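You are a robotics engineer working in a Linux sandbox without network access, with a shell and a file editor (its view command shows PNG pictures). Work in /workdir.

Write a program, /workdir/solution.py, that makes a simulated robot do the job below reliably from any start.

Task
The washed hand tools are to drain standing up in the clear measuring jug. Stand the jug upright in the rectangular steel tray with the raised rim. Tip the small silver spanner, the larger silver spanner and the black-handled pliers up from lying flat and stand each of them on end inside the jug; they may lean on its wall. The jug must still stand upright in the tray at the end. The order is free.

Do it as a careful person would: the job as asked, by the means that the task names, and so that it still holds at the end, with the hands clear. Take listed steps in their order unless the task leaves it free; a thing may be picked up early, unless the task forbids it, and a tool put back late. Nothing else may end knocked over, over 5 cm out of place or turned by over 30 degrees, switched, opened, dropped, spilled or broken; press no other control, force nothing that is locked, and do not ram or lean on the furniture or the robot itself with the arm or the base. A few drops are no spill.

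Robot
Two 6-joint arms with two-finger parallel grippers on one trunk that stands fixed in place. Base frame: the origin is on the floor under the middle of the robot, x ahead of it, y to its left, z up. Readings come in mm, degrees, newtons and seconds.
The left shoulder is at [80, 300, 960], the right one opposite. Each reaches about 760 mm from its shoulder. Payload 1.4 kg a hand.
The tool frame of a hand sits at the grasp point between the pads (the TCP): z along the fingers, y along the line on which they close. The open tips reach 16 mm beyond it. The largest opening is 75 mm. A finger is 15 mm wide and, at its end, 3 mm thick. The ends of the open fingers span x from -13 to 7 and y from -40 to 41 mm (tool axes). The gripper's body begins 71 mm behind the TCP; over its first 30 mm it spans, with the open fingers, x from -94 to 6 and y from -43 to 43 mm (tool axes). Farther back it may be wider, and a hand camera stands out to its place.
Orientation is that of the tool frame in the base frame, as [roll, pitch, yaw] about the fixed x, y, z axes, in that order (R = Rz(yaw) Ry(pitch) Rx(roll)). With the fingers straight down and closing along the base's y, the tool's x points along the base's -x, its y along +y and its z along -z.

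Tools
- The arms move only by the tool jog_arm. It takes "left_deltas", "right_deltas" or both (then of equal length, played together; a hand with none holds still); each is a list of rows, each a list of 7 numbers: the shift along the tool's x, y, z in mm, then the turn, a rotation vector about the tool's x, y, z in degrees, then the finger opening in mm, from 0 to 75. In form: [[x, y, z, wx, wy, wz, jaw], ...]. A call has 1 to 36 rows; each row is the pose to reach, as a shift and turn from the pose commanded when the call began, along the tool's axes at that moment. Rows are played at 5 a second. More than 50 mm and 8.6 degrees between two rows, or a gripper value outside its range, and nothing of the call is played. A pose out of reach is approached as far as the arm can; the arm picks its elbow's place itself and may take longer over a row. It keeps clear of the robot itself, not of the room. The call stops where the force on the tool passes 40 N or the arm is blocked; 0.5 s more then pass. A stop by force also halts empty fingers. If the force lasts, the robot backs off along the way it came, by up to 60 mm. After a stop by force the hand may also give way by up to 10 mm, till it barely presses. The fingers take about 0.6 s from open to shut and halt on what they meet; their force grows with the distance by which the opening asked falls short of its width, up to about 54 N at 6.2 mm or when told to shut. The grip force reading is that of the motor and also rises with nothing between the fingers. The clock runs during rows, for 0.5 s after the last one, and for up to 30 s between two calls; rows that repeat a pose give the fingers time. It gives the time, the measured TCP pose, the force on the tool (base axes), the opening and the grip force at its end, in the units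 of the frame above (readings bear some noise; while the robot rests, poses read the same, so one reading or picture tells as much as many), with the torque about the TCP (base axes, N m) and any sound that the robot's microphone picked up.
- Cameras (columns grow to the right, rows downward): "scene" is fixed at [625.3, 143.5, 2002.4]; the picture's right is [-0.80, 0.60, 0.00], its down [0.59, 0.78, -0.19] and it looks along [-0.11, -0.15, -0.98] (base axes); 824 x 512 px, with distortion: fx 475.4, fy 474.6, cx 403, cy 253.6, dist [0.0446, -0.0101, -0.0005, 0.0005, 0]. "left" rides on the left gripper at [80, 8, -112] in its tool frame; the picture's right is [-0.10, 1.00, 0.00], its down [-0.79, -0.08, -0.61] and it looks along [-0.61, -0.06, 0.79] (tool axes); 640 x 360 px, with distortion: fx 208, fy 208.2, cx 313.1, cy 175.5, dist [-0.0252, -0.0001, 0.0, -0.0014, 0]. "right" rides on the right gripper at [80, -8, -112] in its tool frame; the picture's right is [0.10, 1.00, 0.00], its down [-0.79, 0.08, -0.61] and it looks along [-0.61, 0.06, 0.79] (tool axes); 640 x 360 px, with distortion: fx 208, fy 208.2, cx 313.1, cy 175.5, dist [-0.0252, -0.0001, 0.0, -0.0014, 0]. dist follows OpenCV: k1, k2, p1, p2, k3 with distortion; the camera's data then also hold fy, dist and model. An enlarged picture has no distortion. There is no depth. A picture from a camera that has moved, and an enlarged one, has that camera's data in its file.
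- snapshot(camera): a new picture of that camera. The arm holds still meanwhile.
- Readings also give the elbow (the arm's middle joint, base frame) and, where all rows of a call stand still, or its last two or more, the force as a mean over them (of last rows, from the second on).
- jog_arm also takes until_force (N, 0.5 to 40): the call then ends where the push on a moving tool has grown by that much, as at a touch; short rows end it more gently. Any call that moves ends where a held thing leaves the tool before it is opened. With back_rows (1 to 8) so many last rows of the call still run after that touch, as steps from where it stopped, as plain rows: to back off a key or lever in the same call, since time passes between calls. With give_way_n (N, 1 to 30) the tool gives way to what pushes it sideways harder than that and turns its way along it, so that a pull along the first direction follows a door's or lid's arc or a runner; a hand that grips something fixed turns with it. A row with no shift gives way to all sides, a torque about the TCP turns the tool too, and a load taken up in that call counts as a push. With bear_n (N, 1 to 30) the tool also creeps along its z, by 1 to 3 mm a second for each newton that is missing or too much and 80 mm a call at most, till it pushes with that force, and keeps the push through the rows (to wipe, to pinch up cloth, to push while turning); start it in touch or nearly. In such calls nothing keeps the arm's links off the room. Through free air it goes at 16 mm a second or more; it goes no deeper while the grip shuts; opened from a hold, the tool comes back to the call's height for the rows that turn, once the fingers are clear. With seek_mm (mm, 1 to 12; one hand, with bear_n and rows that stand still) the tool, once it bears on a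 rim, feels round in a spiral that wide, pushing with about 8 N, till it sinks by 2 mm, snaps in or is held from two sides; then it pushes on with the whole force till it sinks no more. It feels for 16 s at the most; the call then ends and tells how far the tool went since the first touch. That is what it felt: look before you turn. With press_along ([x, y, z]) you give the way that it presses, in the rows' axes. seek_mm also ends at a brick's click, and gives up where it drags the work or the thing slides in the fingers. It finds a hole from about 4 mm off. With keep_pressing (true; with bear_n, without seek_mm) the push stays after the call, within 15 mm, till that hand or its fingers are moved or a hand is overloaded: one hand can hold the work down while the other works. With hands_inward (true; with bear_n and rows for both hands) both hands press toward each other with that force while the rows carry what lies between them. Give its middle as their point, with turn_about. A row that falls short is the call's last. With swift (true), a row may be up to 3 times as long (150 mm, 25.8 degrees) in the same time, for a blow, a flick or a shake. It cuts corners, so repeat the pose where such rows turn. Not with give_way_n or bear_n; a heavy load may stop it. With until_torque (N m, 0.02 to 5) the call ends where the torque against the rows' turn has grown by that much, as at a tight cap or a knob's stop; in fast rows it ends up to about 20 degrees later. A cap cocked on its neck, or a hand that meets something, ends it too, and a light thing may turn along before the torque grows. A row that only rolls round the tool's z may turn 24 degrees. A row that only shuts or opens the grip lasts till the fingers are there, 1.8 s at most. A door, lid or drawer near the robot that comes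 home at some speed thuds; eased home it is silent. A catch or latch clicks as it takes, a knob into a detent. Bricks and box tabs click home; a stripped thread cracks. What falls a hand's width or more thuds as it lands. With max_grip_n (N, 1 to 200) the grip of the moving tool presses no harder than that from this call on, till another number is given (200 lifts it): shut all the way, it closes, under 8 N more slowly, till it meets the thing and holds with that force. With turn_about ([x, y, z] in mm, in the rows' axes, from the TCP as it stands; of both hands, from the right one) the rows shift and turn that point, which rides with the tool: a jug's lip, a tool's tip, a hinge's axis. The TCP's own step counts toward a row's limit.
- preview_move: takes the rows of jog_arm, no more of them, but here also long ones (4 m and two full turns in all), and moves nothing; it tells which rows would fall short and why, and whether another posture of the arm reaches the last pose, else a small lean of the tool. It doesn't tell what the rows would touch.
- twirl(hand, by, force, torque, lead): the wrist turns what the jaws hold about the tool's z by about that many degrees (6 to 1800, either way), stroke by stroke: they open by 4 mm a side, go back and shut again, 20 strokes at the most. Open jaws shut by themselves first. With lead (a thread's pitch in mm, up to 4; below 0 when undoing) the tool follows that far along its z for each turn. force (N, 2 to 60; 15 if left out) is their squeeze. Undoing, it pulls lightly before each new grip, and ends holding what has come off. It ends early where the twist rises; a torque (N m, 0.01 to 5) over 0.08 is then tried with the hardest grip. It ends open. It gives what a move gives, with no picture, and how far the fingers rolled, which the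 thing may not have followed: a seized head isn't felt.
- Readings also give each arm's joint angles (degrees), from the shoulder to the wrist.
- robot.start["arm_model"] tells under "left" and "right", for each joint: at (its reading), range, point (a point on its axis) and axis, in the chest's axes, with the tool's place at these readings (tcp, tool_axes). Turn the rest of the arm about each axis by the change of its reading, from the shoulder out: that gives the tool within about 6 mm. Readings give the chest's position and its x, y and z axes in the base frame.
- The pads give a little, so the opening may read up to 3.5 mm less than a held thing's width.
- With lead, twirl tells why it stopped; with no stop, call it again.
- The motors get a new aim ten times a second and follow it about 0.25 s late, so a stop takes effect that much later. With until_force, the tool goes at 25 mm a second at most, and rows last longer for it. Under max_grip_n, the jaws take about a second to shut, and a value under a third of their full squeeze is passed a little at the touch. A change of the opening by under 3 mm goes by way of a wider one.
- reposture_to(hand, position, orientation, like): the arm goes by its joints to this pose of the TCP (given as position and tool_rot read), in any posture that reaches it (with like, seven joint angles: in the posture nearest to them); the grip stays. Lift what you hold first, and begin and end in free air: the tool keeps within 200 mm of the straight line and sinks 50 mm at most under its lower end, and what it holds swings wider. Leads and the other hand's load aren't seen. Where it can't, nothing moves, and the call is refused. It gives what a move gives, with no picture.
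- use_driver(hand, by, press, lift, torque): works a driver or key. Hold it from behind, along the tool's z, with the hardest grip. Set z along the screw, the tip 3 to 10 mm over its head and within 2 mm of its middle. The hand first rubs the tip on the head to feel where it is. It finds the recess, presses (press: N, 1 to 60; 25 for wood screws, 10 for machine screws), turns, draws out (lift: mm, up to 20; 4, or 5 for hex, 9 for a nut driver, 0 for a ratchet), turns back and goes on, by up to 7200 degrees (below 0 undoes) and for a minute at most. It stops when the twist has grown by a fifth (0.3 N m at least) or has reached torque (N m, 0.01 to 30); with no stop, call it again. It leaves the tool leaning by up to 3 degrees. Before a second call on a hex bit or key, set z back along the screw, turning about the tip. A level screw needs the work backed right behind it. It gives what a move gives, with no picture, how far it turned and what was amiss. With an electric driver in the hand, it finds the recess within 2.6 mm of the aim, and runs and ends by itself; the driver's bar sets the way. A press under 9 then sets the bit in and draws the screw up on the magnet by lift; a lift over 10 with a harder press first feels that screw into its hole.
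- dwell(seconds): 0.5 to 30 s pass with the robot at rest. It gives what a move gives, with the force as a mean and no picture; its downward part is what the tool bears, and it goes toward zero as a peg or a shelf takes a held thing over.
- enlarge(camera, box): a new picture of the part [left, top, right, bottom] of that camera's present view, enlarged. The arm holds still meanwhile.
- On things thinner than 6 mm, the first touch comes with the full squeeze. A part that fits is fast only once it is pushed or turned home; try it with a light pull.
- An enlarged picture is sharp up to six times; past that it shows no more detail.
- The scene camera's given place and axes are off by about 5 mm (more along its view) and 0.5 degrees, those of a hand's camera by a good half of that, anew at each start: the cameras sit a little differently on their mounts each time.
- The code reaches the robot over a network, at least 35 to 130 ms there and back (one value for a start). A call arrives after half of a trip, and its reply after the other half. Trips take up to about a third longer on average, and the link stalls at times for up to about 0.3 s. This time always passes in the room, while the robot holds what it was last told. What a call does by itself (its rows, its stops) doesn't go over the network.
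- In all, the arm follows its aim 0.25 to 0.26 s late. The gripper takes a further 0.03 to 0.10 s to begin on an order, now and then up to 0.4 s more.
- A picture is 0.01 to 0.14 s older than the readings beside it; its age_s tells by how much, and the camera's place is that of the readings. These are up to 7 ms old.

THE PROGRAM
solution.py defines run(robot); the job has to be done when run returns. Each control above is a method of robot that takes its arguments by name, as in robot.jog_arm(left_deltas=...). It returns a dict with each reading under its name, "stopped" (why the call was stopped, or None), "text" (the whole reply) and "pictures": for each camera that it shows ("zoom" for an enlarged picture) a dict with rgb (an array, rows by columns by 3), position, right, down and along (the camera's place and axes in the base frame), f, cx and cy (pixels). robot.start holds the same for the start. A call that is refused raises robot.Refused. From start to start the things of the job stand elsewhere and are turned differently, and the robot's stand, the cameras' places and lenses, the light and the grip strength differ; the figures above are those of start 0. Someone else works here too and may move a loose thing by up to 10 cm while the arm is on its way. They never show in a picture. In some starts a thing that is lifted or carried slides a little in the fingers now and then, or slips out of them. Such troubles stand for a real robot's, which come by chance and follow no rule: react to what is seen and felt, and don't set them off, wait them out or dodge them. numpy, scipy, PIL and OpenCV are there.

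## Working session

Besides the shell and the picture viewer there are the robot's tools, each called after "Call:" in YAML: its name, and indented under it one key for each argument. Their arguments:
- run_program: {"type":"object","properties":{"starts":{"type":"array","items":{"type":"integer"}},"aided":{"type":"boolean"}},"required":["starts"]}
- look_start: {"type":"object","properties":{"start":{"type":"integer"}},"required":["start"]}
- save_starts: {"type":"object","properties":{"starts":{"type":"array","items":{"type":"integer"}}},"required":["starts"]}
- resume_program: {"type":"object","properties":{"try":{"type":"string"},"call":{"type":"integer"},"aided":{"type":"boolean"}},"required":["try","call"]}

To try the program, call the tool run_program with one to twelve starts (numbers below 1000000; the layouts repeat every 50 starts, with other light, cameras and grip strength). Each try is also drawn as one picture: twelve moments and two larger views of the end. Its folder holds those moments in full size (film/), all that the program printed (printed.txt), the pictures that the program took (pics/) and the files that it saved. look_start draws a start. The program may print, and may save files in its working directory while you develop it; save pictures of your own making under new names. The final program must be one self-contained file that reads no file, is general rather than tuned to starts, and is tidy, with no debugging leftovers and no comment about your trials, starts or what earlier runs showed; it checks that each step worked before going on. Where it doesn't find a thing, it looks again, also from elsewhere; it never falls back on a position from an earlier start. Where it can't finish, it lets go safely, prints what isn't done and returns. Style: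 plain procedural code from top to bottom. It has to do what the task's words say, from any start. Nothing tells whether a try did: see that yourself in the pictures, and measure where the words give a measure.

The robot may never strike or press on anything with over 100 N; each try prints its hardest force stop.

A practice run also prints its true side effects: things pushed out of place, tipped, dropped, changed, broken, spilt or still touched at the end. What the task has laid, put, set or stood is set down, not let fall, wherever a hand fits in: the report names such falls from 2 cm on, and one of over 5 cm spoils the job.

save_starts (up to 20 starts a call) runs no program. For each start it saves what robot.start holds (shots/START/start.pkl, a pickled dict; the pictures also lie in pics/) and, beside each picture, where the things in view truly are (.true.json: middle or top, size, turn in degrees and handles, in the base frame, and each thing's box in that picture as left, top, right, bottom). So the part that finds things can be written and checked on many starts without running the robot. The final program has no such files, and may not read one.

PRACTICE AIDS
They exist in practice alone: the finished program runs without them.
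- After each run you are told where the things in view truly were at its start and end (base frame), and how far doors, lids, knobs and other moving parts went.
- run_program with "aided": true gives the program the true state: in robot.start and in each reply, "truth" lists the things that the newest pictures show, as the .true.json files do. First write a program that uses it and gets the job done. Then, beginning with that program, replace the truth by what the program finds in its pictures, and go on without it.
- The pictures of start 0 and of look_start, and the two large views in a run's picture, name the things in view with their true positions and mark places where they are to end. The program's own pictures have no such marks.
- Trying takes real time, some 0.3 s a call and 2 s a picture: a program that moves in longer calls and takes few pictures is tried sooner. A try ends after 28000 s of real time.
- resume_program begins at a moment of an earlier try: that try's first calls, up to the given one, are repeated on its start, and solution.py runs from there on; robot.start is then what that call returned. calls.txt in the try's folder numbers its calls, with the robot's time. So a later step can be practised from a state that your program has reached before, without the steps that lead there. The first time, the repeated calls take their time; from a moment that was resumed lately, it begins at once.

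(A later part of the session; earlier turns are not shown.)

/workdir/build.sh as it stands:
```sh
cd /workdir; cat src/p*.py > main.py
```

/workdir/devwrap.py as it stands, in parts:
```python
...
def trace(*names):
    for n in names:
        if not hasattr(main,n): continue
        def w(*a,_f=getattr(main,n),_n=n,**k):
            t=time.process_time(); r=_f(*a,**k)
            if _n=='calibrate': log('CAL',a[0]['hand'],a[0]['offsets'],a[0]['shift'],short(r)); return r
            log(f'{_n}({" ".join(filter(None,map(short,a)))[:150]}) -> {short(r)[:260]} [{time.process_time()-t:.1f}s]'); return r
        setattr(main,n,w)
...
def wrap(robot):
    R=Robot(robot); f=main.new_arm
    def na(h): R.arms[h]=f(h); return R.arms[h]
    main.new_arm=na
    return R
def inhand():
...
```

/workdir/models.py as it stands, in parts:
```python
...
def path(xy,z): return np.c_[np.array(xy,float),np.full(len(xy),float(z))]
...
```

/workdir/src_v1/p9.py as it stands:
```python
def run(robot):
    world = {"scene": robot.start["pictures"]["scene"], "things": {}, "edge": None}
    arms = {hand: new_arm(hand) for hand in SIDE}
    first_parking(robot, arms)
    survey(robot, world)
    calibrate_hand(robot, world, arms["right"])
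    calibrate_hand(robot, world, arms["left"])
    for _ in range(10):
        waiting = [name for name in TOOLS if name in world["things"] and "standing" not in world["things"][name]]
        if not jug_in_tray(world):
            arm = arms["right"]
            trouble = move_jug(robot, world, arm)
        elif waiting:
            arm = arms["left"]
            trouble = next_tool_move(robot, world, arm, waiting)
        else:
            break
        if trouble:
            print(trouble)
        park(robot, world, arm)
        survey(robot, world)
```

```bash
cd /workdir; cat src/p8.py src/p9.py; cat hi.py lg.py devwrap.py
```

```text
# ---------------------------------------------------------------- handling the tools

def hover_over(robot, world, arm, name, pose, opening):
    """Hovers over a pose at a tool and looks; gives the pose as the hand's camera corrects it, or None."""
    thing = world["things"][name]
    if not travel(robot, world, arm, shifted(pose, HOVER * UP), opening=opening):
        return None
    fit, seen = seen_from_hand(robot, arm, name, thing, pose)
    if fit > 0.42:
        return seen
    return pose if doubted_before(thing) else None


def touch_bench(robot, arm, pose):
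    """Brings the fingertips down onto the bench at this pose and presses lightly."""
    if not move(robot, arm, shifted(pose, 16 * UP), 8):
        return False
    move_by(robot, arm, -lag(arm) * [1, 1, 0])
    return lower_to_touch(robot, arm, pose[0][2] - 22, 11)


def pick_up(robot, world, arm, name, grip):
    """Takes a tool off the bench, and notes the bench's height as felt; gives what went wrong, or None."""
    planned = chain(on_bench(world["things"][name]["place"]), grip["pose"])
    pose = hover_over(robot, world, arm, name, planned, OPENING)
    if pose is None:
        return f"the {name} is no longer where it was seen"
    if touch_bench(robot, arm, pose):
        for opening in (26, 18) if grip["roll"] else ():
            move(robot, arm, shifted(aimed_pose(arm), -abs(grip["roll"]) / 10 * UP), opening=opening)
        set_jaws(robot, arm, 0)
    if not holding(arm):
        world["failed grips"][name].append(grip["pose"][0])
        move(robot, arm, shifted(pose, HOVER * UP), 10, OPENING)
        return f"the fingers missed the {name}"
    arm["shift"] = arm["shift"] + (planned[0][2] - hand_pose(arm)[0][2]) * UP
    move_by(robot, arm, 55 * UP, 8)
    return None if holding(arm) else f"the {name} slipped out of the fingers"


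def load_of(world, name, grip):
    return name, apply(inverse(grip["pose"]), tool_points(name, world["things"][name]))


def lay_down(robot, world, arm, name, grip, place):
    """Lays the held tool on the bench; gives what went wrong, or None."""
    pose = chain(on_bench(place), grip["pose"])
    arrived = travel(robot, world, arm, shifted(pose, 40 * UP), load=load_of(world, name, grip))
    if arrived and holding(arm):
        touch_bench(robot, arm, pose)
    if not holding(arm):
        return f"the {name} slipped out of the fingers"
    if not arrived:
        return f"the {name} did not get to its place"
    world["things"][name]["place"] = place
    move_by(robot, arm, 6 * UP)
    set_jaws(robot, arm, 30)
    move(robot, arm, shifted(pose, HOVER * UP), 10)
    return None


def relay(robot, world, arm, name, grip, place):
    """Lays a tool in another place; gives what went wrong, or None."""
    return pick_up(robot, world, arm, name, grip) or lay_down(robot, world, arm, name, grip, place)


def rake(robot, world, arm, name, start, shift, opening, end):
    """Draws a tool toward the robot; gives what went wrong, or None."""
    start = hover_over(robot, world, arm, name, start, opening)
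    if start is None:
        return f"the {name} is no longer where it was seen"
    touched = touch_bench(robot, arm, start)
    if touched and move_by(robot, arm, (lag(arm)[2] - 6) * UP) and move_by(robot, arm, shift, 8):
        move_by(robot, arm, -lag(arm) * [1, 1, 0], 8)
        world["things"][name]["place"] = end
    move_by(robot, arm, HOVER * UP + lag(arm) - 8 * unit(shift), 10)
    return None if touched else f"the fingers did not get behind the {name}"


def lower_into_jug(robot, arm, path):
    """Lowers the held tool along a path till it touches; gives how far above the path's end it stopped."""
    if all(follow(robot, arm, [pose], 8) and lag(arm)[2] < 13 for pose in path[1:-1]):
        move(robot, arm, shifted(path[-1], 10 * UP - lag(arm) * [1, 1, 0]), 6)
        lower_to_touch(robot, arm, path[-1][0][2] - 30, 7)
    return hand_pose(arm)[0][2] - path[-1][0][2]


def stand_in_jug(robot, world, arm, name, grip):
    """Stands the held tool on the jug's floor and lets go, or else lays it back; gives what went wrong, or None."""
    thing, snags, trouble = world["things"][name], [], f"the {name} found no room in the jug"
    for _ in range(5):
        plan = plan_standing(world, arm, name, grip, snags) or plan_standing(world, arm, name, grip, snags, 4)
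        if not plan:
            break
        poses, at_rest = plan
        path = [chain(pose, grip["pose"]) for pose in poses]
        thing["pose"] = chain(inverse(on_bench(world["things"]["jug"]["place"])), at_rest)
        if not travel(robot, world, arm, path[0], load=load_of(world, name, grip)) or not holding(arm):
            break
        if not still_there(robot, world, arm, "jug"):
            trouble = "the jug is no longer where it was seen"
            break
        short = lower_into_jug(robot, arm, path)
        if not holding(arm):
            break
        if short < 16 + 7 * len(snags):
            set_jaws(robot, arm, grip_width(arm) + 14)
            move_by(robot, arm, -28 * aimed_pose(arm)[1][:, 2], 6)
            move_by(robot, arm, 80 * UP, 12)
            return None
        snags.append(poses[-1])
        follow(robot, arm, [pose for pose in path[::-1] if pose[0][2] > hand_pose(arm)[0][2]] or path[:1], 10)
    if not holding(arm):
        return f"the {name} slipped out of the fingers"
    return lay_down(robot, world, arm, name, grip, thing["place"]) or trouble


def put_in_jug(robot, world, arm, name, grip):
    """Takes a tool from the bench to the jug and sees that it is there; gives what went wrong, or None."""
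    thing, jug = world["things"][name], world["things"]["jug"]["place"]
    before = zoom_on(robot, world, "jug", jug)
    trouble = pick_up(robot, world, arm, name, grip)
    if trouble:
        return trouble
    trouble = stand_in_jug(robot, world, arm, name, grip)
    let_go(robot, arm)
    park(robot, world, arm)
    if trouble:
        survey(robot, world)
    if not trouble or name not in world["things"]:
        if change_in_jug(before, zoom_on(robot, world, "jug", jug), jug) < 100:
            return trouble or f"the {name} is not seen in the jug"
        world["things"].pop(name, None)
        world["standing"][name] = thing
    return trouble


# ---------------------------------------------------------------- the job

MOST_STEPS, MOST_SETBACKS = 36, 7


def nearer_first(arms, thing):
    return sorted(arms.values(), key=lambda arm: -SIDE[arm["hand"]] * thing["place"][1])


def jug_step(robot, world, arms):
    """Takes the jug to the tray; gives whether an arm could try, and what went wrong."""
    if "jug" in world["things"] and "tray" in world["things"]:
        for arm in nearer_first(arms, world["things"]["jug"]):
            plan = plan_jug(world, arm)
            if plan:
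                return True, move_jug(robot, world, arm, *plan)
    return False, "the jug or the tray is not seen or is out of reach"


def plan_tools(world, arms):
    """The next thing to do with a tool, as (action, arm, name, what else the action needs), or None."""
    lying = [name for name in TOOLS if name in world["things"]]
    for crowded in (False, True):
        for name in [name for name in lying if world["setbacks"][name] < MOST_SETBACKS]:
            view = {**world, "things": {key: thing for key, thing in world["things"].items()
                                        if not (crowded and key in lying and key != name)}}
            near, far = nearer_first(arms, world["things"][name])
            for arm in (near, far):
                if grip := plan_pick(view, arm, name):
                    return put_in_jug, arm, name, [grip]
            for arm in (near, far):
                if laying := plan_relay(view, arm, name):
                    return relay, arm, name, laying
            if laying := plan_passing(view, near, far, name):
                return relay, near, name, laying
            for arm in (near, far):
                if stroke := plan_rake(view, arm, name, 50 if crowded else 190):
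                    return rake, arm, name, stroke
    return None


def tool_step(robot, world, arms):
    """Stands a tool in the jug or moves it to a better place for that; gives what jug_step gives."""
    plan = plan_tools(world, arms)
    if plan is None:
        return False, "the remaining tools are not seen or are out of reach"
    action, arm, name, details = plan
    trouble = action(robot, world, arm, name, *details)
    world["setbacks"][name] += bool(trouble)
    return True, trouble


def not_done(world):
    open_points = [] if jug_in_tray(world) else ["the jug does not stand in the tray"]
    return open_points + [f"the {name} does not stand in the jug" for name in TOOLS if name not in world["standing"]]


def do_job(robot, world, arms):
    first_parking(robot, arms)
    survey(robot, world)
    look_around(robot, world, arms)
    for arm in arms.values():
        if not calibrate_hand(robot, world, arm):
            print(f"The {arm['hand']} hand's place is known only roughly.")
    idle = 0
    for _ in range(MOST_STEPS):
        if not not_done(world) or idle > 1:
            return
        tried, trouble = (tool_step if jug_in_tray(world) else jug_step)(robot, world, arms)
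        idle = 0 if tried else idle + 1
        if trouble:
            print(f"Looking again: {trouble}.")
        for arm in arms.values():
            let_go(robot, arm)
            park(robot, world, arm)
        survey(robot, world)
        if not tried or not jug_in_tray(world):
            look_around(robot, world, arms)


def run(robot):
    world = {"scene": robot.start["pictures"]["scene"], "things": {}, "standing": {}, "edge": 370.0, "edge seen": False,
             "failed grips": {name: [] for name in TOOLS}, "setbacks": dict.fromkeys(TOOLS, 0)}
    arms = {hand: new_arm(hand) for hand in ("right", "left")}
    try:
        do_job(robot, world, arms)
    except robot.Refused as refusal:
        print(f"A move was refused: {refusal}")
        for arm in arms.values():
            let_go(robot, arm)
    for point in not_done(world):
        print(f"Not done: {point}.")
    if not not_done(world):
        print("The jug stands in the tray with all three tools in it.")
import sys,re
# hi.py run : high level trace
for run in sys.argv[1:]:
    print('==',run); n=0; last=''
    for l in open(f'runs/{run}/log.txt').read().split('\n'):
        m=re.match(r'  #(\d+)',l)
        if m:
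            n=int(m.group(1))
            if 'enlarge' in l: last=l
            if 'stopped' in l: print(n,l[l.index('stopped'):][:90])
            continue
        k=l.split('(')[0].split(' ')[0]
        if k in('refine','survey','lower_to_touch','touch_bench','calibrate_hand','plan_jug','look_around','find_edge','','best_find','carry_jug'): continue
        if l.split('->')[-1].strip().startswith('None') and k not in('put_in_jug','rake','lay_down','move_jug'): continue
        l=re.sub(r'\[\d+\.\ds\]','',l); l=re.sub(r'\[ +','[',l); l=re.sub(' +',' ',l).replace(' spanner','').replace('left ','').replace('flipped:False,','').replace('flipped:True,','F,')
        if k in('put_in_jug','rake','lay_down','move_jug','stand_in_jug','pick_up','lower_into_jug','change_in_jug'): l=k+' ->'+l.split('->')[1]
        if k=='seen_from_hand': l=re.sub(r',fit:.*?\}','',l).replace('seen_from_hand','hover')
        print(n,l[:130])
    print(' '.join(w for w in last.split()[3:] if not w.startswith('tray')))
import sys,re
# lg.py run from_pattern_index to : compact log view
L=open(f'runs/{sys.argv[1]}/log.txt').read().split('\n'); a,b=int(sys.argv[2]),int(sys.argv[3]); n=0; only=sys.argv[4].split(',') if len(sys.argv)>4 else []
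for i,l in enumerate(L):
    m=re.match(r'  #(\d+)',l)
    if m: n=int(m.group(1))
    if not a<=n<=b: continue
    if 'enlarge' in l or 'snapshot' in l:
        keep=[w for w in l.split()[3:] if any(w.startswith(o) for o in only)]
        if 'snapshot' in l or (keep and 'enlarge' not in L[i-2]): print(f'#{n}',l.split()[2],*keep)
        continue
    if l.startswith('refine') and 'snapshot' not in L[i-1] and ' r n' not in L[i-2] and ' l n' not in L[i-2]: continue
    if 'reposture' in l or l.startswith('survey'): continue
    l=re.sub(r' F\[.*?\]','',l); l=re.sub(r'\[0\.\ds\]','',l); l=re.sub(r'\[ +','[',l); l=re.sub(' +',' ',l)
    print(l[:170])
"""dev logging around main's functions"""
import sys,time,pickle,builtins,functools
sys.path.insert(0,'/workdir')
import numpy as np, main
np.set_printoptions(precision=1,suppress=True,linewidth=220)
def log(*a):
    with open('log.txt','a') as f: builtins.print(*a,file=f)
def short(x,d=0):
    if isinstance(x,(float,np.floating)): return f'{x:.2f}'
    if isinstance(x,np.ndarray): return str(x).replace('  ',' ') if x.size<=7 else '.'
    if isinstance(x,dict):
        if 'rgb' in x: return 'pic'
        if 'things' in x: return ''
        if 'hand' in x: return x['hand']
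        if 'tilt' in x: return f"grip(a{x['tilt']} b{x['roll']} {x['pose'][0]})"
        return '{'+','.join(f'{k}:{short(v)}' for k,v in x.items())+'}'
    if isinstance(x,(tuple,list)): return '('+','.join(short(v) for v in x[:6])+')' if len(x)<7 else '..'
    if isinstance(x,(str,int,bool,np.bool_,np.integer)) or x is None: return str(x)
    return ''
def trace(*names):
    for n in names:
        if not hasattr(main,n): continue
        def w(*a,_f=getattr(main,n),_n=n,**k):
            t=time.process_time(); r=_f(*a,**k)
            if _n=='calibrate': log('CAL',a[0]['hand'],a[0]['offsets'],a[0]['shift'],short(r)); return r
            log(f'{_n}({" ".join(filter(None,map(short,a)))[:150]}) -> {short(r)[:260]} [{time.process_time()-t:.1f}s]'); return r
        setattr(main,n,w)
def truth(r):
    o={}
    for x in r.get('truth',[]):
        n={'measuring jug':'jug','circlip pliers':'pliers','drying tray':'tray'}.get(x['name'])
        if x['name']=='spanner': n='small' if max(x['size'])<160 else 'large'
        if n and 'centre' in x: o[n]=x
    return o
def tshort(r): return ' '.join(f"{k}{[int(v) for v in x['centre']]}y{x['yaw']:.0f}t{x['tilt']}z{int(x['foot_top_z'][0])}".replace(' ','') for k,x in truth(r).items())
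class Robot:
    def __init__(s,r,keep=False): s.r=r; s.start=r.start; s.Refused=r.Refused; s.n=0; s.arms={}; s.pics=[]; s.keep=keep
    def __getattr__(s,name):
        f=getattr(s.r,name)
        def w(**k):
            r=f(**k); s.n+=1; s.last=r
            if name=='jog_arm':
                h='left' if 'left_deltas' in k else 'right'; rows=k[h+'_deltas']; e=''
                a=s.arms.get(h)
                if a and a['aim'] is not None:
                    row=np.array(rows[-1]); p,R=main.chain(main.forward(h,a['aim']),(row[:3],main.turn(row[3:6])))
                    pm,Rm=main.read_pose({'hand':h,'reply':r}); e=f"err {pm-p} {main.turn_vector(Rm@R.T)} at {main.hand_pose({**a,'reply':r})[0]}".replace('  ',' ')
                log(f"  #{s.n} t{r['clock']} {h[0]} n{len(rows)} {e} F{r[h+'_force']} w{r[h+'_grip_width']}/{rows[-1][6]:.0f} g{r[h+'_gripper_force']}",r['stopped'] or '',*[(kk,v) for kk,v in r.items() if 'reach' in kk or 'sound' in kk or 'hear' in kk])
            elif name in('snapshot','enlarge'):
                log(f'  #{s.n} {name} {k.get("camera")}',tshort(r))
            else: log(f'  #{s.n} {name}',r['stopped'] or '')
            return r
        return w
def wrap(robot):
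    R=Robot(robot); f=main.new_arm
    def na(h): R.arms[h]=f(h); return R.arms[h]
    main.new_arm=na
    return R
def inhand():
    f=main.stand_in_jug; g=main.lower_into_jug; S={}
    def report(tag):
        robot,world,arm,name,grip=S['a']
        main.zoom_on(robot,world,'jug',world['things']['jug']['place']); T=truth(robot.last); k=name.split()[0]
        if k not in T or 'jug' not in T: return
        P=main.chain(main.hand_pose(arm),main.inverse(grip['pose'])); x=T[k]; j=T['jug']; th=world['things'][name]
        jt=np.array(j['centre'])[:2]-14*main.rot_z(j['yaw'])[:2,0]; je=world['things']['jug']['place'][:2]
        c=main.apply(P,[0,(18 if k=='pliers' else 0)*(-1 if th['flipped'] else 1),4]); out=main.hand_pose(arm)[1][:,2]*[1,1,0]; out=main.unit(out)
        e=np.r_[np.array(x['centre'])[:2]-jt-(c[:2]-je),x['centre'][2]-c[2]]
        up=P[1]@main.unit(grip['top']-grip['foot']); lean=np.degrees(np.arcsin(up@out)); tp=np.degrees(np.arccos(P[1][2,2])); tt=180-x['tilt'] if th['flipped'] and k=='pliers' else x['tilt']
        foot=main.apply(P,grip['foot'])
        log(f"INHAND {tag} {k} a{grip['tilt']} b{grip['roll']} x{grip['pose'][0][0]:.0f} F{int(th['flipped'])} lean {lean:.0f} tilt pred {tp:.0f} true {x['tilt']} centre err out {e@out:.0f} side {e@np.cross(main.UP,out):.0f} z {e[2]:.0f} foot {(foot[:2]-je)@out[:2]:.0f} az {main.azimuth(out):.0f}")
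    def f2(*a): S['a']=a; return f(*a)
    def g2(*a):
        report('top'); r=g(*a); report('low'); return r
    main.stand_in_jug=f2; main.lower_into_jug=g2
```

```bash
cd /workdir; cat > dev_solution.py <<'EOF'
import sys
sys.path.insert(0,'/workdir')
import devwrap, main
devwrap.trace('refine','find_edge','calibrate','calibrate_hand','plan_jug','move_jug','lower_to_touch','survey','plan_pick','plan_relay','plan_passing','plan_rake','pick_up','lay_down','rake','stand_in_jug','touch_bench','seen_from_hand','still_there','change_in_jug','lower_into_jug','put_in_jug','look_around','carry_jug','best_find')
devwrap.inhand()
def run(robot):
    main.run(devwrap.wrap(robot))
EOF
cp dev_solution.py solution.py; sh build.sh; python -c "import main"
```

```text
(no output)
```

Call:
run_program:
  starts: [3,12,0,1,2,5]
  aided: true

```text
start 3: the program ran to its end; ended at 354 s after 235 calls; force stops 0; side effects: none; picture: runs/022_start3/film.png
truly, at the start (base frame, mm): measuring jug middle [546.0, -357.0, 972.0], turned -99.0 degrees; drying tray top [636.0, -96.0, 901.0], turned -74.0 degrees; spanner middle [512.0, 139.0, 903.0], turned -125.0 degrees; oil jug top [548.0, -343.0, 904.0], turned -99.0 degrees; spanner middle [594.0, 333.0, 904.0], turned -82.0 degrees; circlip pliers middle [724.0, 162.0, 905.0], turned 84.0 degrees; steel tongs middle [616.0, -736.0, 908.0], turned -90.0 degrees; pliers handle middle [752.0, 140.0, 906.0], turned to -0.0 degrees (shut 0.0, open 14.0); spanners drawer middle [660.0, -400.0, 740.0], slid to 0.0 (shut 0.0, open 400.0); inspection cover middle [600.0, 660.0, 904.0], turned -90.0 degrees
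truly, at the end (base frame, mm): measuring jug middle [593.0, -72.0, 976.0], turned -107.0 degrees; drying tray top [636.0, -96.0, 901.0], turned -74.0 degrees; spanner middle [600.0, -63.0, 962.0], turned -8.0 degrees; oil jug top [597.0, -58.0, 908.0], turned -107.0 degrees; spanner middle [596.0, -65.0, 981.0], turned 126.0 degrees; circlip pliers middle [724.0, 162.0, 905.0], turned 84.0 degrees
truly, parts that move: pliers handle turns from 0 (shut) to 14 (open) degrees: -0 at the start, -0 to -0 on the way, -0 at the end; spanners drawer slides from 0 (shut) to 400 (open) mm: 0 at the start, 0 to 0 on the way, 0 at the end; bolted input shaft turns from 0 (shut) to 360 (open) degrees: 0 at the start, 0 to 0 on the way, 0 at the end; bearings drawer slides from 0 (shut) to 400 (open) mm: 0 at the start, 0 to 0 on the way, 0 at the end; inner mounting bolt turns from 0 (shut) to 14283 (open) degrees: 0 at the start, 0 to 0 on the way, 0 at the end
Looking again: the remaining tools are not seen or are out of reach.
Looking again: the remaining tools are not seen or are out of reach.
Not done: the pliers does not stand in the jug.

start 12: the program ran to its end; ended at 796 s after 583 calls; force stops 0; side effects: none; picture: runs/022_start12/film.png
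truly, at the start (base frame, mm): measuring jug middle [520.0, -276.0, 972.0], turned -21.0 degrees; drying tray top [560.0, 101.0, 901.0], turned -101.0 degrees; spanner middle [421.0, 448.0, 903.0], turned 142.0 degrees; oil jug top [506.0, -271.0, 904.0], turned -21.0 degrees; spanner middle [602.0, 322.0, 904.0], turned 23.0 degrees; circlip pliers middle [616.0, 485.0, 905.0], turned -90.0 degrees; steel tongs middle [516.0, -586.0, 908.0], turned -90.0 degrees; drying tray middle [560.0, 101.0, 909.0], turned -101.0 degrees; spanners drawer middle [560.0, -250.0, 740.0], slid to 0.0 (shut 0.0, open 400.0); pliers handle middle [586.0, 503.0, 906.0], turned to -0.0 degrees (shut 0.0, open 14.0); bearings drawer middle [560.0, -250.0, 624.0], slid to 0.0 (shut 0.0, open 400.0); steel parts dish middle [730.0, -430.0, 921.0], turned -90.0 degrees; neutral switch middle [739.0, 204.0, 910.0], turned -135.0 degrees
truly, at the end (base frame, mm): measuring jug middle [559.0, 110.0, 976.0], turned -30.0 degrees; drying tray top [560.0, 100.0, 901.0], turned -101.0 degrees; spanner middle [551.0, 115.0, 961.0], turned 15.0 degrees; oil jug top [546.0, 117.0, 908.0], turned -30.0 degrees; spanner middle [531.0, 114.0, 979.0], turned -46.0 degrees; circlip pliers middle [605.0, 81.0, 909.0], turned -107.0 degrees; steel tongs middle [516.0, -586.0, 908.0], turned -90.0 degrees
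truly, parts that move: spanners drawer slides from 0 (shut) to 400 (open) mm: 0 at the start, 0 to 0 on the way, 0 at the end; pliers handle turns from 0 (shut) to 14 (open) degrees: -0 at the start, -0 to 7.4 on the way, 4.3 at the end; bearings drawer slides from 0 (shut) to 400 (open) mm: 0 at the start, 0 to 0 on the way, 0 at the end; bolted input shaft turns from 0 (shut) to 360 (open) degrees: 0 at the start, 0 to 0 on the way, 0 at the end; heater dial turns from 0 (shut) to 90 (open) degrees: 0 at the start, 0 to 0 on the way, 0 at the end; bolt shank slides from 0 (shut) to 63 (open) mm: 0 at the start, 0 to 0 on the way, 0 at the end; inner mounting bolt turns from 0 (shut) to 14283 (open) degrees: 0 at the start, 0 to 0 on the way, 0 at the end; hosed input shaft turns from 0 (shut) to 360 (open) degrees: -0 at the start, -0 to -0 on the way, -0 at the end
Looking again: the small spanner is no longer where it was seen.
Looking again: the large spanner slipped out of the fingers.
Looking again: the jug slipped out of the fingers.
Looking again: the jug is no longer where it was seen.
Looking again: the jug is no longer where it was seen.
The jug stands in the tray with all three tools in it.

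start 0: the program ran to its end; ended at 630 s after 429 calls; force stops 0; side effects: none; picture: runs/022_start0/film.png
truly, at the start (base frame, mm): measuring jug middle [609.0, -238.0, 972.0], turned 36.0 degrees; drying tray top [538.0, 25.0, 901.0], turned -180.0 degrees; spanner middle [431.0, 343.0, 903.0], turned -52.0 degrees; oil jug top [597.0, -247.0, 904.0], turned 36.0 degrees; spanner middle [514.0, 446.0, 904.0], turned -92.0 degrees; circlip pliers middle [604.0, 220.0, 905.0], turned -144.0 degrees; spanners drawer middle [560.0, -300.0, 740.0], slid to 0.0 (shut 0.0, open 400.0); pliers handle middle [602.0, 255.0, 906.0], turned to -0.0 degrees (shut 0.0, open 14.0); drying tray middle [538.0, 25.0, 909.0], turned -180.0 degrees; bearings drawer middle [560.0, -300.0, 624.0], slid to 0.0 (shut 0.0, open 400.0); steel tongs middle [516.0, -636.0, 908.0], turned -90.0 degrees
truly, at the end (base frame, mm): measuring jug middle [551.0, 12.0, 976.0], turned 38.0 degrees; drying tray top [538.0, 25.0, 901.0], turned -180.0 degrees; spanner middle [570.0, 2.0, 976.0], turned -174.0 degrees; oil jug top [540.0, 2.0, 908.0], turned 38.0 degrees; spanner middle [557.0, 4.0, 986.0], turned -34.0 degrees; circlip pliers middle [517.0, -6.0, 989.0], turned -76.0 degrees; steel tongs middle [516.0, -636.0, 908.0], turned -90.0 degrees; inspection cover middle [500.0, 760.0, 904.0], turned -90.0 degrees
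truly, parts that move: spanners drawer slides from 0 (shut) to 400 (open) mm: 0 at the start, 0 to 0 on the way, 0 at the end; pliers handle turns from 0 (shut) to 14 (open) degrees: -0 at the start, -0 to 1.9 on the way, 0.2 at the end; bearings drawer slides from 0 (shut) to 400 (open) mm: 0 at the start, 0 to 0 on the way, 0 at the end; bolted input shaft turns from 0 (shut) to 360 (open) degrees: 0 at the start, 0 to 0 on the way, 0 at the end; bolt shank slides from 0 (shut) to 42 (open) mm: 0 at the start, 0 to 0 on the way, 0 at the end; outer mounting bolt turns from 0 (shut) to 9474 (open) degrees: 0 at the start, 0 to 0 on the way, 0 at the end; bolt shank slides from 0 (shut) to 63 (open) mm: 0 at the start, 0 to 0 on the way, 0 at the end; inner mounting bolt turns from 0 (shut) to 14283 (open) degrees: 0 at the start, 0 to 0 on the way, 0 at the end
Looking again: the pliers is no longer where it was seen.
Looking again: the pliers slipped out of the fingers.
Looking again: the jug or the tray is not seen or is out of reach.
Looking again: the jug or the tray is not seen or is out of reach.
Not done: the jug does not stand in the tray.

start 1: the program ran to its end; ended at 369 s after 246 calls; force stops 0; side effects: none; picture: runs/022_start1/film.png
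truly, at the start (base frame, mm): measuring jug middle [477.0, -386.0, 972.0], turned 167.0 degrees; drying tray top [495.0, 66.0, 901.0], turned 104.0 degrees; spanner middle [429.0, 489.0, 903.0], turned -80.0 degrees; oil jug top [491.0, -389.0, 904.0], turned 167.0 degrees; spanner middle [439.0, 332.0, 903.0], turned -5.0 degrees; circlip pliers middle [614.0, 372.0, 905.0], turned 77.0 degrees; steel tongs middle [516.0, -636.0, 908.0], turned -90.0 degrees; drying tray middle [495.0, 66.0, 909.0], turned 104.0 degrees; pliers handle middle [639.0, 347.0, 906.0], turned to -0.0 degrees (shut 0.0, open 14.0); spanners drawer middle [560.0, -300.0, 740.0], slid to 0.0 (shut 0.0, open 400.0); bearings drawer middle [560.0, -300.0, 624.0], slid to 0.0 (shut 0.0, open 400.0); steel parts dish middle [730.0, -480.0, 921.0], turned -90.0 degrees
truly, at the end (base frame, mm): measuring jug middle [496.0, 45.0, 976.0], turned -86.0 degrees; spanner middle [502.0, 65.0, 966.0], turned 6.0 degrees; spanner middle [490.0, 23.0, 992.0], turned 90.0 degrees; circlip pliers middle [498.0, 48.0, 987.0], turned -178.0 degrees; steel tongs middle [516.0, -636.0, 908.0], turned -90.0 degrees; inspection cover middle [500.0, 760.0, 904.0], turned -90.0 degrees
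truly, parts that move: pliers handle turns from 0 (shut) to 14 (open) degrees: -0 at the start, -0 to -0 on the way, -0 at the end; spanners drawer slides from 0 (shut) to 400 (open) mm: 0 at the start, 0 to 0 on the way, 0 at the end; bearings drawer slides from 0 (shut) to 400 (open) mm: 0 at the start, 0 to 0 on the way, 0 at the end; bolted input shaft turns from 0 (shut) to 360 (open) degrees: 0 at the start, 0 to 0 on the way, 0 at the end; heater dial turns from 0 (shut) to 90 (open) degrees: 0 at the start, 0 to 0 on the way, 0 at the end
The jug stands in the tray with all three tools in it.

start 2: the program ran to its end; ended at 331 s after 210 calls; force stops 0; side effects: none; picture: runs/022_start2/film.png
truly, at the start (base frame, mm): measuring jug middle [477.0, -470.0, 972.0], turned -61.0 degrees; drying tray top [536.0, -76.0, 901.0], turned -130.0 degrees; spanner middle [439.0, 290.0, 903.0], turned -41.0 degrees; oil jug top [470.0, -457.0, 904.0], turned -61.0 degrees; spanner middle [530.0, 250.0, 904.0], turned -90.0 degrees; circlip pliers middle [631.0, 347.0, 905.0], turned 71.0 degrees; steel tongs middle [516.0, -736.0, 908.0], turned -90.0 degrees; spanners drawer middle [560.0, -400.0, 740.0], slid to 0.0 (shut 0.0, open 400.0); pliers handle middle [654.0, 320.0, 906.0], turned to -0.0 degrees (shut 0.0, open 14.0); bearings drawer middle [560.0, -400.0, 624.0], slid to 0.0 (shut 0.0, open 400.0); inspection cover middle [500.0, 660.0, 904.0], turned -90.0 degrees; steel parts dish middle [730.0, -580.0, 921.0], turned -90.0 degrees; heater dial middle [605.0, -868.0, 936.0], turned to 0.0 degrees (shut 0.0, open 90.0); drying tray middle [536.0, -76.0, 909.0], turned -130.0 degrees
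truly, at the end (base frame, mm): measuring jug middle [538.0, -92.0, 976.0], turned -80.0 degrees; drying tray top [536.0, -76.0, 901.0], turned -130.0 degrees; spanner middle [548.0, -105.0, 975.0], turned 105.0 degrees; oil jug top [535.0, -78.0, 908.0], turned -80.0 degrees; spanner middle [538.0, -108.0, 990.0], turned 101.0 degrees; circlip pliers middle [524.0, -82.0, 987.0], turned 104.0 degrees; inspection cover middle [500.0, 660.0, 904.0], turned -90.0 degrees
truly, parts that move: spanners drawer slides from 0 (shut) to 400 (open) mm: 0 at the start, 0 to 0 on the way, 0 at the end; pliers handle turns from 0 (shut) to 14 (open) degrees: -0 at the start, -0 to -0 on the way, -0 at the end; bearings drawer slides from 0 (shut) to 400 (open) mm: 0 at the start, 0 to 0 on the way, 0 at the end; heater dial turns from 0 (shut) to 90 (open) degrees: 0 at the start, 0 to 0 on the way, 0 at the end; bolted input shaft turns from 0 (shut) to 360 (open) degrees: 0 at the start, 0 to 0 on the way, 0 at the end; inner mounting bolt turns from 0 (shut) to 14283 (open) degrees: 0 at the start, 0 to 0 on the way, 0 at the end; bolt shank slides from 0 (shut) to 63 (open) mm: 0 at the start, 0 to 0 on the way, 0 at the end; gauge lifter slides from 0 (shut) to 20 (open) mm: -0 at the start, -0 to -0 on the way, -0 at the end
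The jug stands in the tray with all three tools in it.

start 5: the program ran to its end; ended at 368 s after 241 calls; force stops 0; side effects: none; picture: runs/022_start5/film.png
truly, at the start (base frame, mm): measuring jug middle [531.0, -292.0, 972.0], turned 148.0 degrees; drying tray top [437.0, -6.0, 901.0], turned -4.0 degrees; spanner middle [382.0, 266.0, 903.0], turned -22.0 degrees; oil jug top [543.0, -300.0, 904.0], turned 148.0 degrees; spanner middle [490.0, 261.0, 904.0], turned 83.0 degrees; circlip pliers middle [572.0, 312.0, 905.0], turned 101.0 degrees; pliers handle middle [605.0, 299.0, 906.0], turned to -0.0 degrees (shut 0.0, open 14.0); steel tongs middle [466.0, -686.0, 908.0], turned -90.0 degrees; drying tray middle [437.0, -6.0, 909.0], turned -4.0 degrees; spanners drawer middle [510.0, -350.0, 740.0], slid to 0.0 (shut 0.0, open 400.0); neutral switch middle [689.0, 104.0, 910.0], turned -135.0 degrees; pump drive gear middle [711.0, 154.0, 907.0], turned -96.0 degrees
truly, at the end (base frame, mm): measuring jug middle [436.0, -22.0, 976.0], turned -113.0 degrees; drying tray top [437.0, -6.0, 901.0], turned -4.0 degrees; spanner middle [474.0, -8.0, 976.0], turned -168.0 degrees; oil jug top [441.0, -8.0, 908.0], turned -113.0 degrees; spanner middle [430.0, -42.0, 992.0], turned 60.0 degrees; circlip pliers middle [454.0, -29.0, 994.0], turned 162.0 degrees; inspection cover middle [450.0, 710.0, 904.0], turned -90.0 degrees; steel tongs middle [466.0, -686.0, 908.0], turned -90.0 degrees
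truly, parts that move: pliers handle turns from 0 (shut) to 14 (open) degrees: -0 at the start, -0 to -0 on the way, -0 at the end; spanners drawer slides from 0 (shut) to 400 (open) mm: 0 at the start, 0 to 0 on the way, 0 at the end; bolted input shaft turns from 0 (shut) to 360 (open) degrees: 0 at the start, 0 to 0 on the way, 0 at the end; bearings drawer slides from 0 (shut) to 400 (open) mm: 0 at the start, 0 to 0 on the way, 0 at the end; inner mounting bolt turns from 0 (shut) to 14283 (open) degrees: 0 at the start, 0 to 0 on the way, 0 at the end; bolt shank slides from 0 (shut) to 63 (open) mm: 0 at the start, 0 to 0 on the way, 0 at the end
The jug stands in the tray with all three tools in it.
```

```bash
cd /workdir; python hi.py 022_start12 022_start0
```

```text
== 022_start12
32 CAL right [0.4 0.6 0.6 5.2 2.3 0. ] [13. 6.2 -2.2] (0.49,0.70)
50 CAL [-0.1 -0.6 -0.5 -2.3 2.4 -0.9] [-18.2 -11.7 -0.5] (0.38,0.48)
52 still_there(right jug) -> True 
58 still_there(right tray) -> True 
71 move_jug -> None 
78 plan_pick(small) -> grip(a24 b0 [46.7 -0. 16.7]) 
81 hover(small {place:[419.7 447.9 141.6] ([383.1 476.9 916.7],.)) -> (0.13,([366.6 480.4 916.7],.)) 
81 pick_up -> the small is no longer where it was seen 
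81 put_in_jug -> the small is no longer where it was seen 
94 plan_pick(small) -> grip(a24 b0 [46.7 -0. 16.7]) 
97 hover(small {place:[430.9 392.7 137.6] ([396.4 424.2 916.7],.)) -> (0.74,([395.3 420.8 916.7],.)) 
110 still_there(jug) -> True 
111 INHAND top small a24 b0 x47 F0 lean -1 tilt pred 91 true 90 centre err out 6 side -2 z 1 foot -2 az -6
128 lower_into_jug -> 1.14 
129 INHAND low small a24 b0 x47 F0 lean 19 tilt pred 71 true 69 centre err out 3 side -2 z -1 foot -1 az -7
135 change_in_jug -> 1445.24 
135 put_in_jug -> None 
139 plan_relay(large) -> (grip(a-30 b0 [-7. -0. 17.1]),[510. 350. 60.]) 
141 hover(large {place:[597.8 319.4 22.7] ([591.3 316.7 917.1],.)) -> (0.73,([591.3 316.7 917.1],.)) 
165 lay_down -> None 
171 plan_pick(large) -> grip(a18 b0 [-59.3 0. 16.8]) 
175 hover(large {place:[516.9 348.3 60.6] ([487.8 296.6 916.8],.)) -> (0.63,([481. 296.5 916.8],.)) 
188 stopped in row 11 (left hand): the held thing left the tool; the commanded pose is now the
188 stand_in_jug -> the large slipped out of the fingers 
201 put_in_jug -> the large slipped out of the fingers 
205 plan_relay(large) -> (grip(a-10 b0 [-2.4 -0. 16.9]),[510. 350. 60.]) 
207 hover(large {place:[507.9 321.2 41.4] ([506.1 319.6 916.9],.)) -> (0.81,([504.3 314.1 916.9],.)) 
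231 lay_down -> None 
237 plan_pick(large) -> grip(a18 b0 [-59.3 0. 16.8]) 
241 hover(large {place:[516.4 353.2 60.5] ([487.2 301.6 916.8],.)) -> (0.62,([480.5 301.1 916.8],.)) 
256 still_there(jug) -> True 
257 INHAND top large a18 b0 x-59 F0 lean -12 tilt pred 102 true 104 centre err out 4 side 8 z -0 foot -1 az -66
274 lower_into_jug -> 4.39 
275 INHAND low large a18 b0 x-59 F0 lean 7 tilt pred 83 true 81 centre err out -3 side 4 z -5 foot 23 az -66
282 change_in_jug -> 3672.62 
282 put_in_jug -> None 
285 plan_relay(pliers) -> (grip(a20 b-20 [-34.9 -21.7 18.5]),[535. 460. 300.]) 
288 hover(pliers {place:[596.2 481.8 269.6] ([574.7 516.9 918.5],.)) -> (0.52,([563.7 516.8 918.5],.)) 
312 lay_down -> None 
317 plan_pick(pliers) -> grip(a16 b10 [-66. -19.7 17.9]) 
320 hover(pliers {place:[545.4 462.3 299.8] ([495.5 509.7 917.9],.)) -> (0.64,([492.7 506.5 917.9],.)) 
336 still_there(jug) -> True 
337 INHAND top pliers a16 b10 x-66 F0 lean 4 tilt pred 86 true 104 centre err out 44 side -2 z 17 foot -12 az -16
344 lower_into_jug -> 104.93 
345 INHAND low pliers a16 b10 x-66 F0 lean 8 tilt pred 82 true 103 centre err out 27 side 7 z 20 foot 12 az -17
348 still_there(jug) -> True 
349 INHAND top pliers a16 b10 x-66 F0 lean 3 tilt pred 87 true 108 centre err out 48 side 2 z 23 foot -12 az -31
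367 lower_into_jug -> 0.07 
368 INHAND low pliers a16 b10 x-66 F0 lean 6 tilt pred 84 true 105 centre err out 81 side -10 z 21 foot 4 az -31
374 change_in_jug -> 9543.56 
374 put_in_jug -> None 
390 still_there(jug) -> True 
395 move_jug -> the jug slipped out of the fingers 
441 still_there(jug) -> False 
441 move_jug -> the jug is no longer where it was seen 
473 still_there(right jug) -> False 
473 move_jug -> the jug is no longer where it was seen 
519 still_there(jug) -> True 
525 still_there(tray) -> True 
538 move_jug -> None 
jug[559,110,976]y-30t0z904 small[551,115,961]y15t48z906 large[531,114,979]y-46t123z903 pliers[605,81,909]y-107t180z902
== 022_start0
27 CAL right [0. -0.2 -0.1 -0.8 0.5 -2.3] [-5.5 -2.9 -0.1] (0.49,0.70)
45 CAL [-0.2 0.1 0.1 0.9 -0.8 3.1] [6. -4.3 -4.9] (0.43,0.51)
47 still_there(right jug) -> True 
53 still_there(right tray) -> True 
61 move_jug -> None 
68 plan_pick(small) -> grip(a24 b0 [-50.7 0. 16.7]) 
71 hover(small {place:[428.8 338.1 307.7],F ([397.8 378.2 916.7],.)) -> (0.67,([402.6 375.8 916.7],.)) 
87 still_there(jug) -> True 
88 INHAND top small a24 b0 x-51 F1 lean -4 tilt pred 94 true 96 centre err out -1 side -4 z -3 foot -3 az -3
105 lower_into_jug -> 4.11 
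106 INHAND low small a24 b0 x-51 F1 lean 12 tilt pred 77 true 78 centre err out -4 side -1 z -5 foot 14 az -3
112 change_in_jug -> 1170.05 
112 put_in_jug -> None 
116 plan_pick(large) -> grip(a24 b0 [54.7 -0. 16.7]) 
120 hover(large {place:[512.4 442.3 268.6] ([511. 387.6 916.7],.)) -> (0.67,([513.2 385. 916.7],.)) 
133 still_there(jug) -> True 
134 INHAND top large a24 b0 x55 F0 lean -5 tilt pred 95 true 95 centre err out -0 side 0 z 2 foot -3 az -47
152 lower_into_jug -> -2.23 
153 INHAND low large a24 b0 x55 F0 lean 17 tilt pred 73 true 69 centre err out -5 side 1 z 2 foot -9 az -47
159 change_in_jug -> 2763.36 
159 put_in_jug -> None 
162 plan_relay(pliers) -> (grip(a-30 b10 [-34.1 28.5 18.2]),[566. 240. 270.]) 
164 hover(pliers {place:[591.2 229.1 215.3] ([635.5 225.6 918.2],.)) -> (0.39,([635.5 225.6 918.2],.)) 
164 pick_up -> the pliers is no longer where it was seen 
169 plan_relay(pliers) -> (grip(a-30 b10 [-34.1 28.5 18.2]),[566. 240. 270.]) 
171 hover(pliers {place:[591.2 229.1 215.3] ([635.5 225.6 918.2],.)) -> (0.42,([635.5 225.6 918.2],.)) 
197 lay_down -> None 
202 plan_pick(pliers) -> grip(a16 b10 [-66. -19.7 17.9]) 
205 hover(pliers {place:[561.1 244.9 265.3] ([546.9 312.3 917.9],.)) -> (0.55,([552.5 309.2 917.9],.)) 
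219 stopped in row 22 (left hand): the held thing left the tool; the commanded pose is now the
219 stand_in_jug -> the pliers slipped out of the fingers 
229 put_in_jug -> the pliers slipped out of the fingers 
232 plan_relay(pliers) -> (grip(a-30 b10 [-32.9 -19.3 18.2]),[566. 240. 270.]) 
234 hover(pliers {place:[620.8 264.7 223.6] ([631.3 301.3 918.2],.)) -> (0.44,([631.3 301.3 918.2],.)) 
259 lay_down -> None 
264 plan_pick(pliers) -> grip(a24 b10 [-67.8 -19.6 17.8]) 
267 hover(pliers {place:[567.6 240.9 272.1] ([545.5 307.9 917.8],.)) -> (0.57,([546.9 304.2 917.8],.)) 
283 still_there(jug) -> True 
284 INHAND top pliers a24 b10 x-68 F0 lean -4 tilt pred 94 true 106 centre err out 22 side -4 z 11 foot -11 az -42
301 lower_into_jug -> 2.14 
302 INHAND low pliers a24 b10 x-68 F0 lean 7 tilt pred 83 true 88 centre err out -4 side -9 z 4 foot 3 az -43
308 change_in_jug -> 8471.30 
308 put_in_jug -> None 
jug[551,12,976]y38t0z904 small[570,2,976]y-174t72z907 large[557,4,986]y-34t61z907 pliers[517,-6,989]y-76t120z904
```

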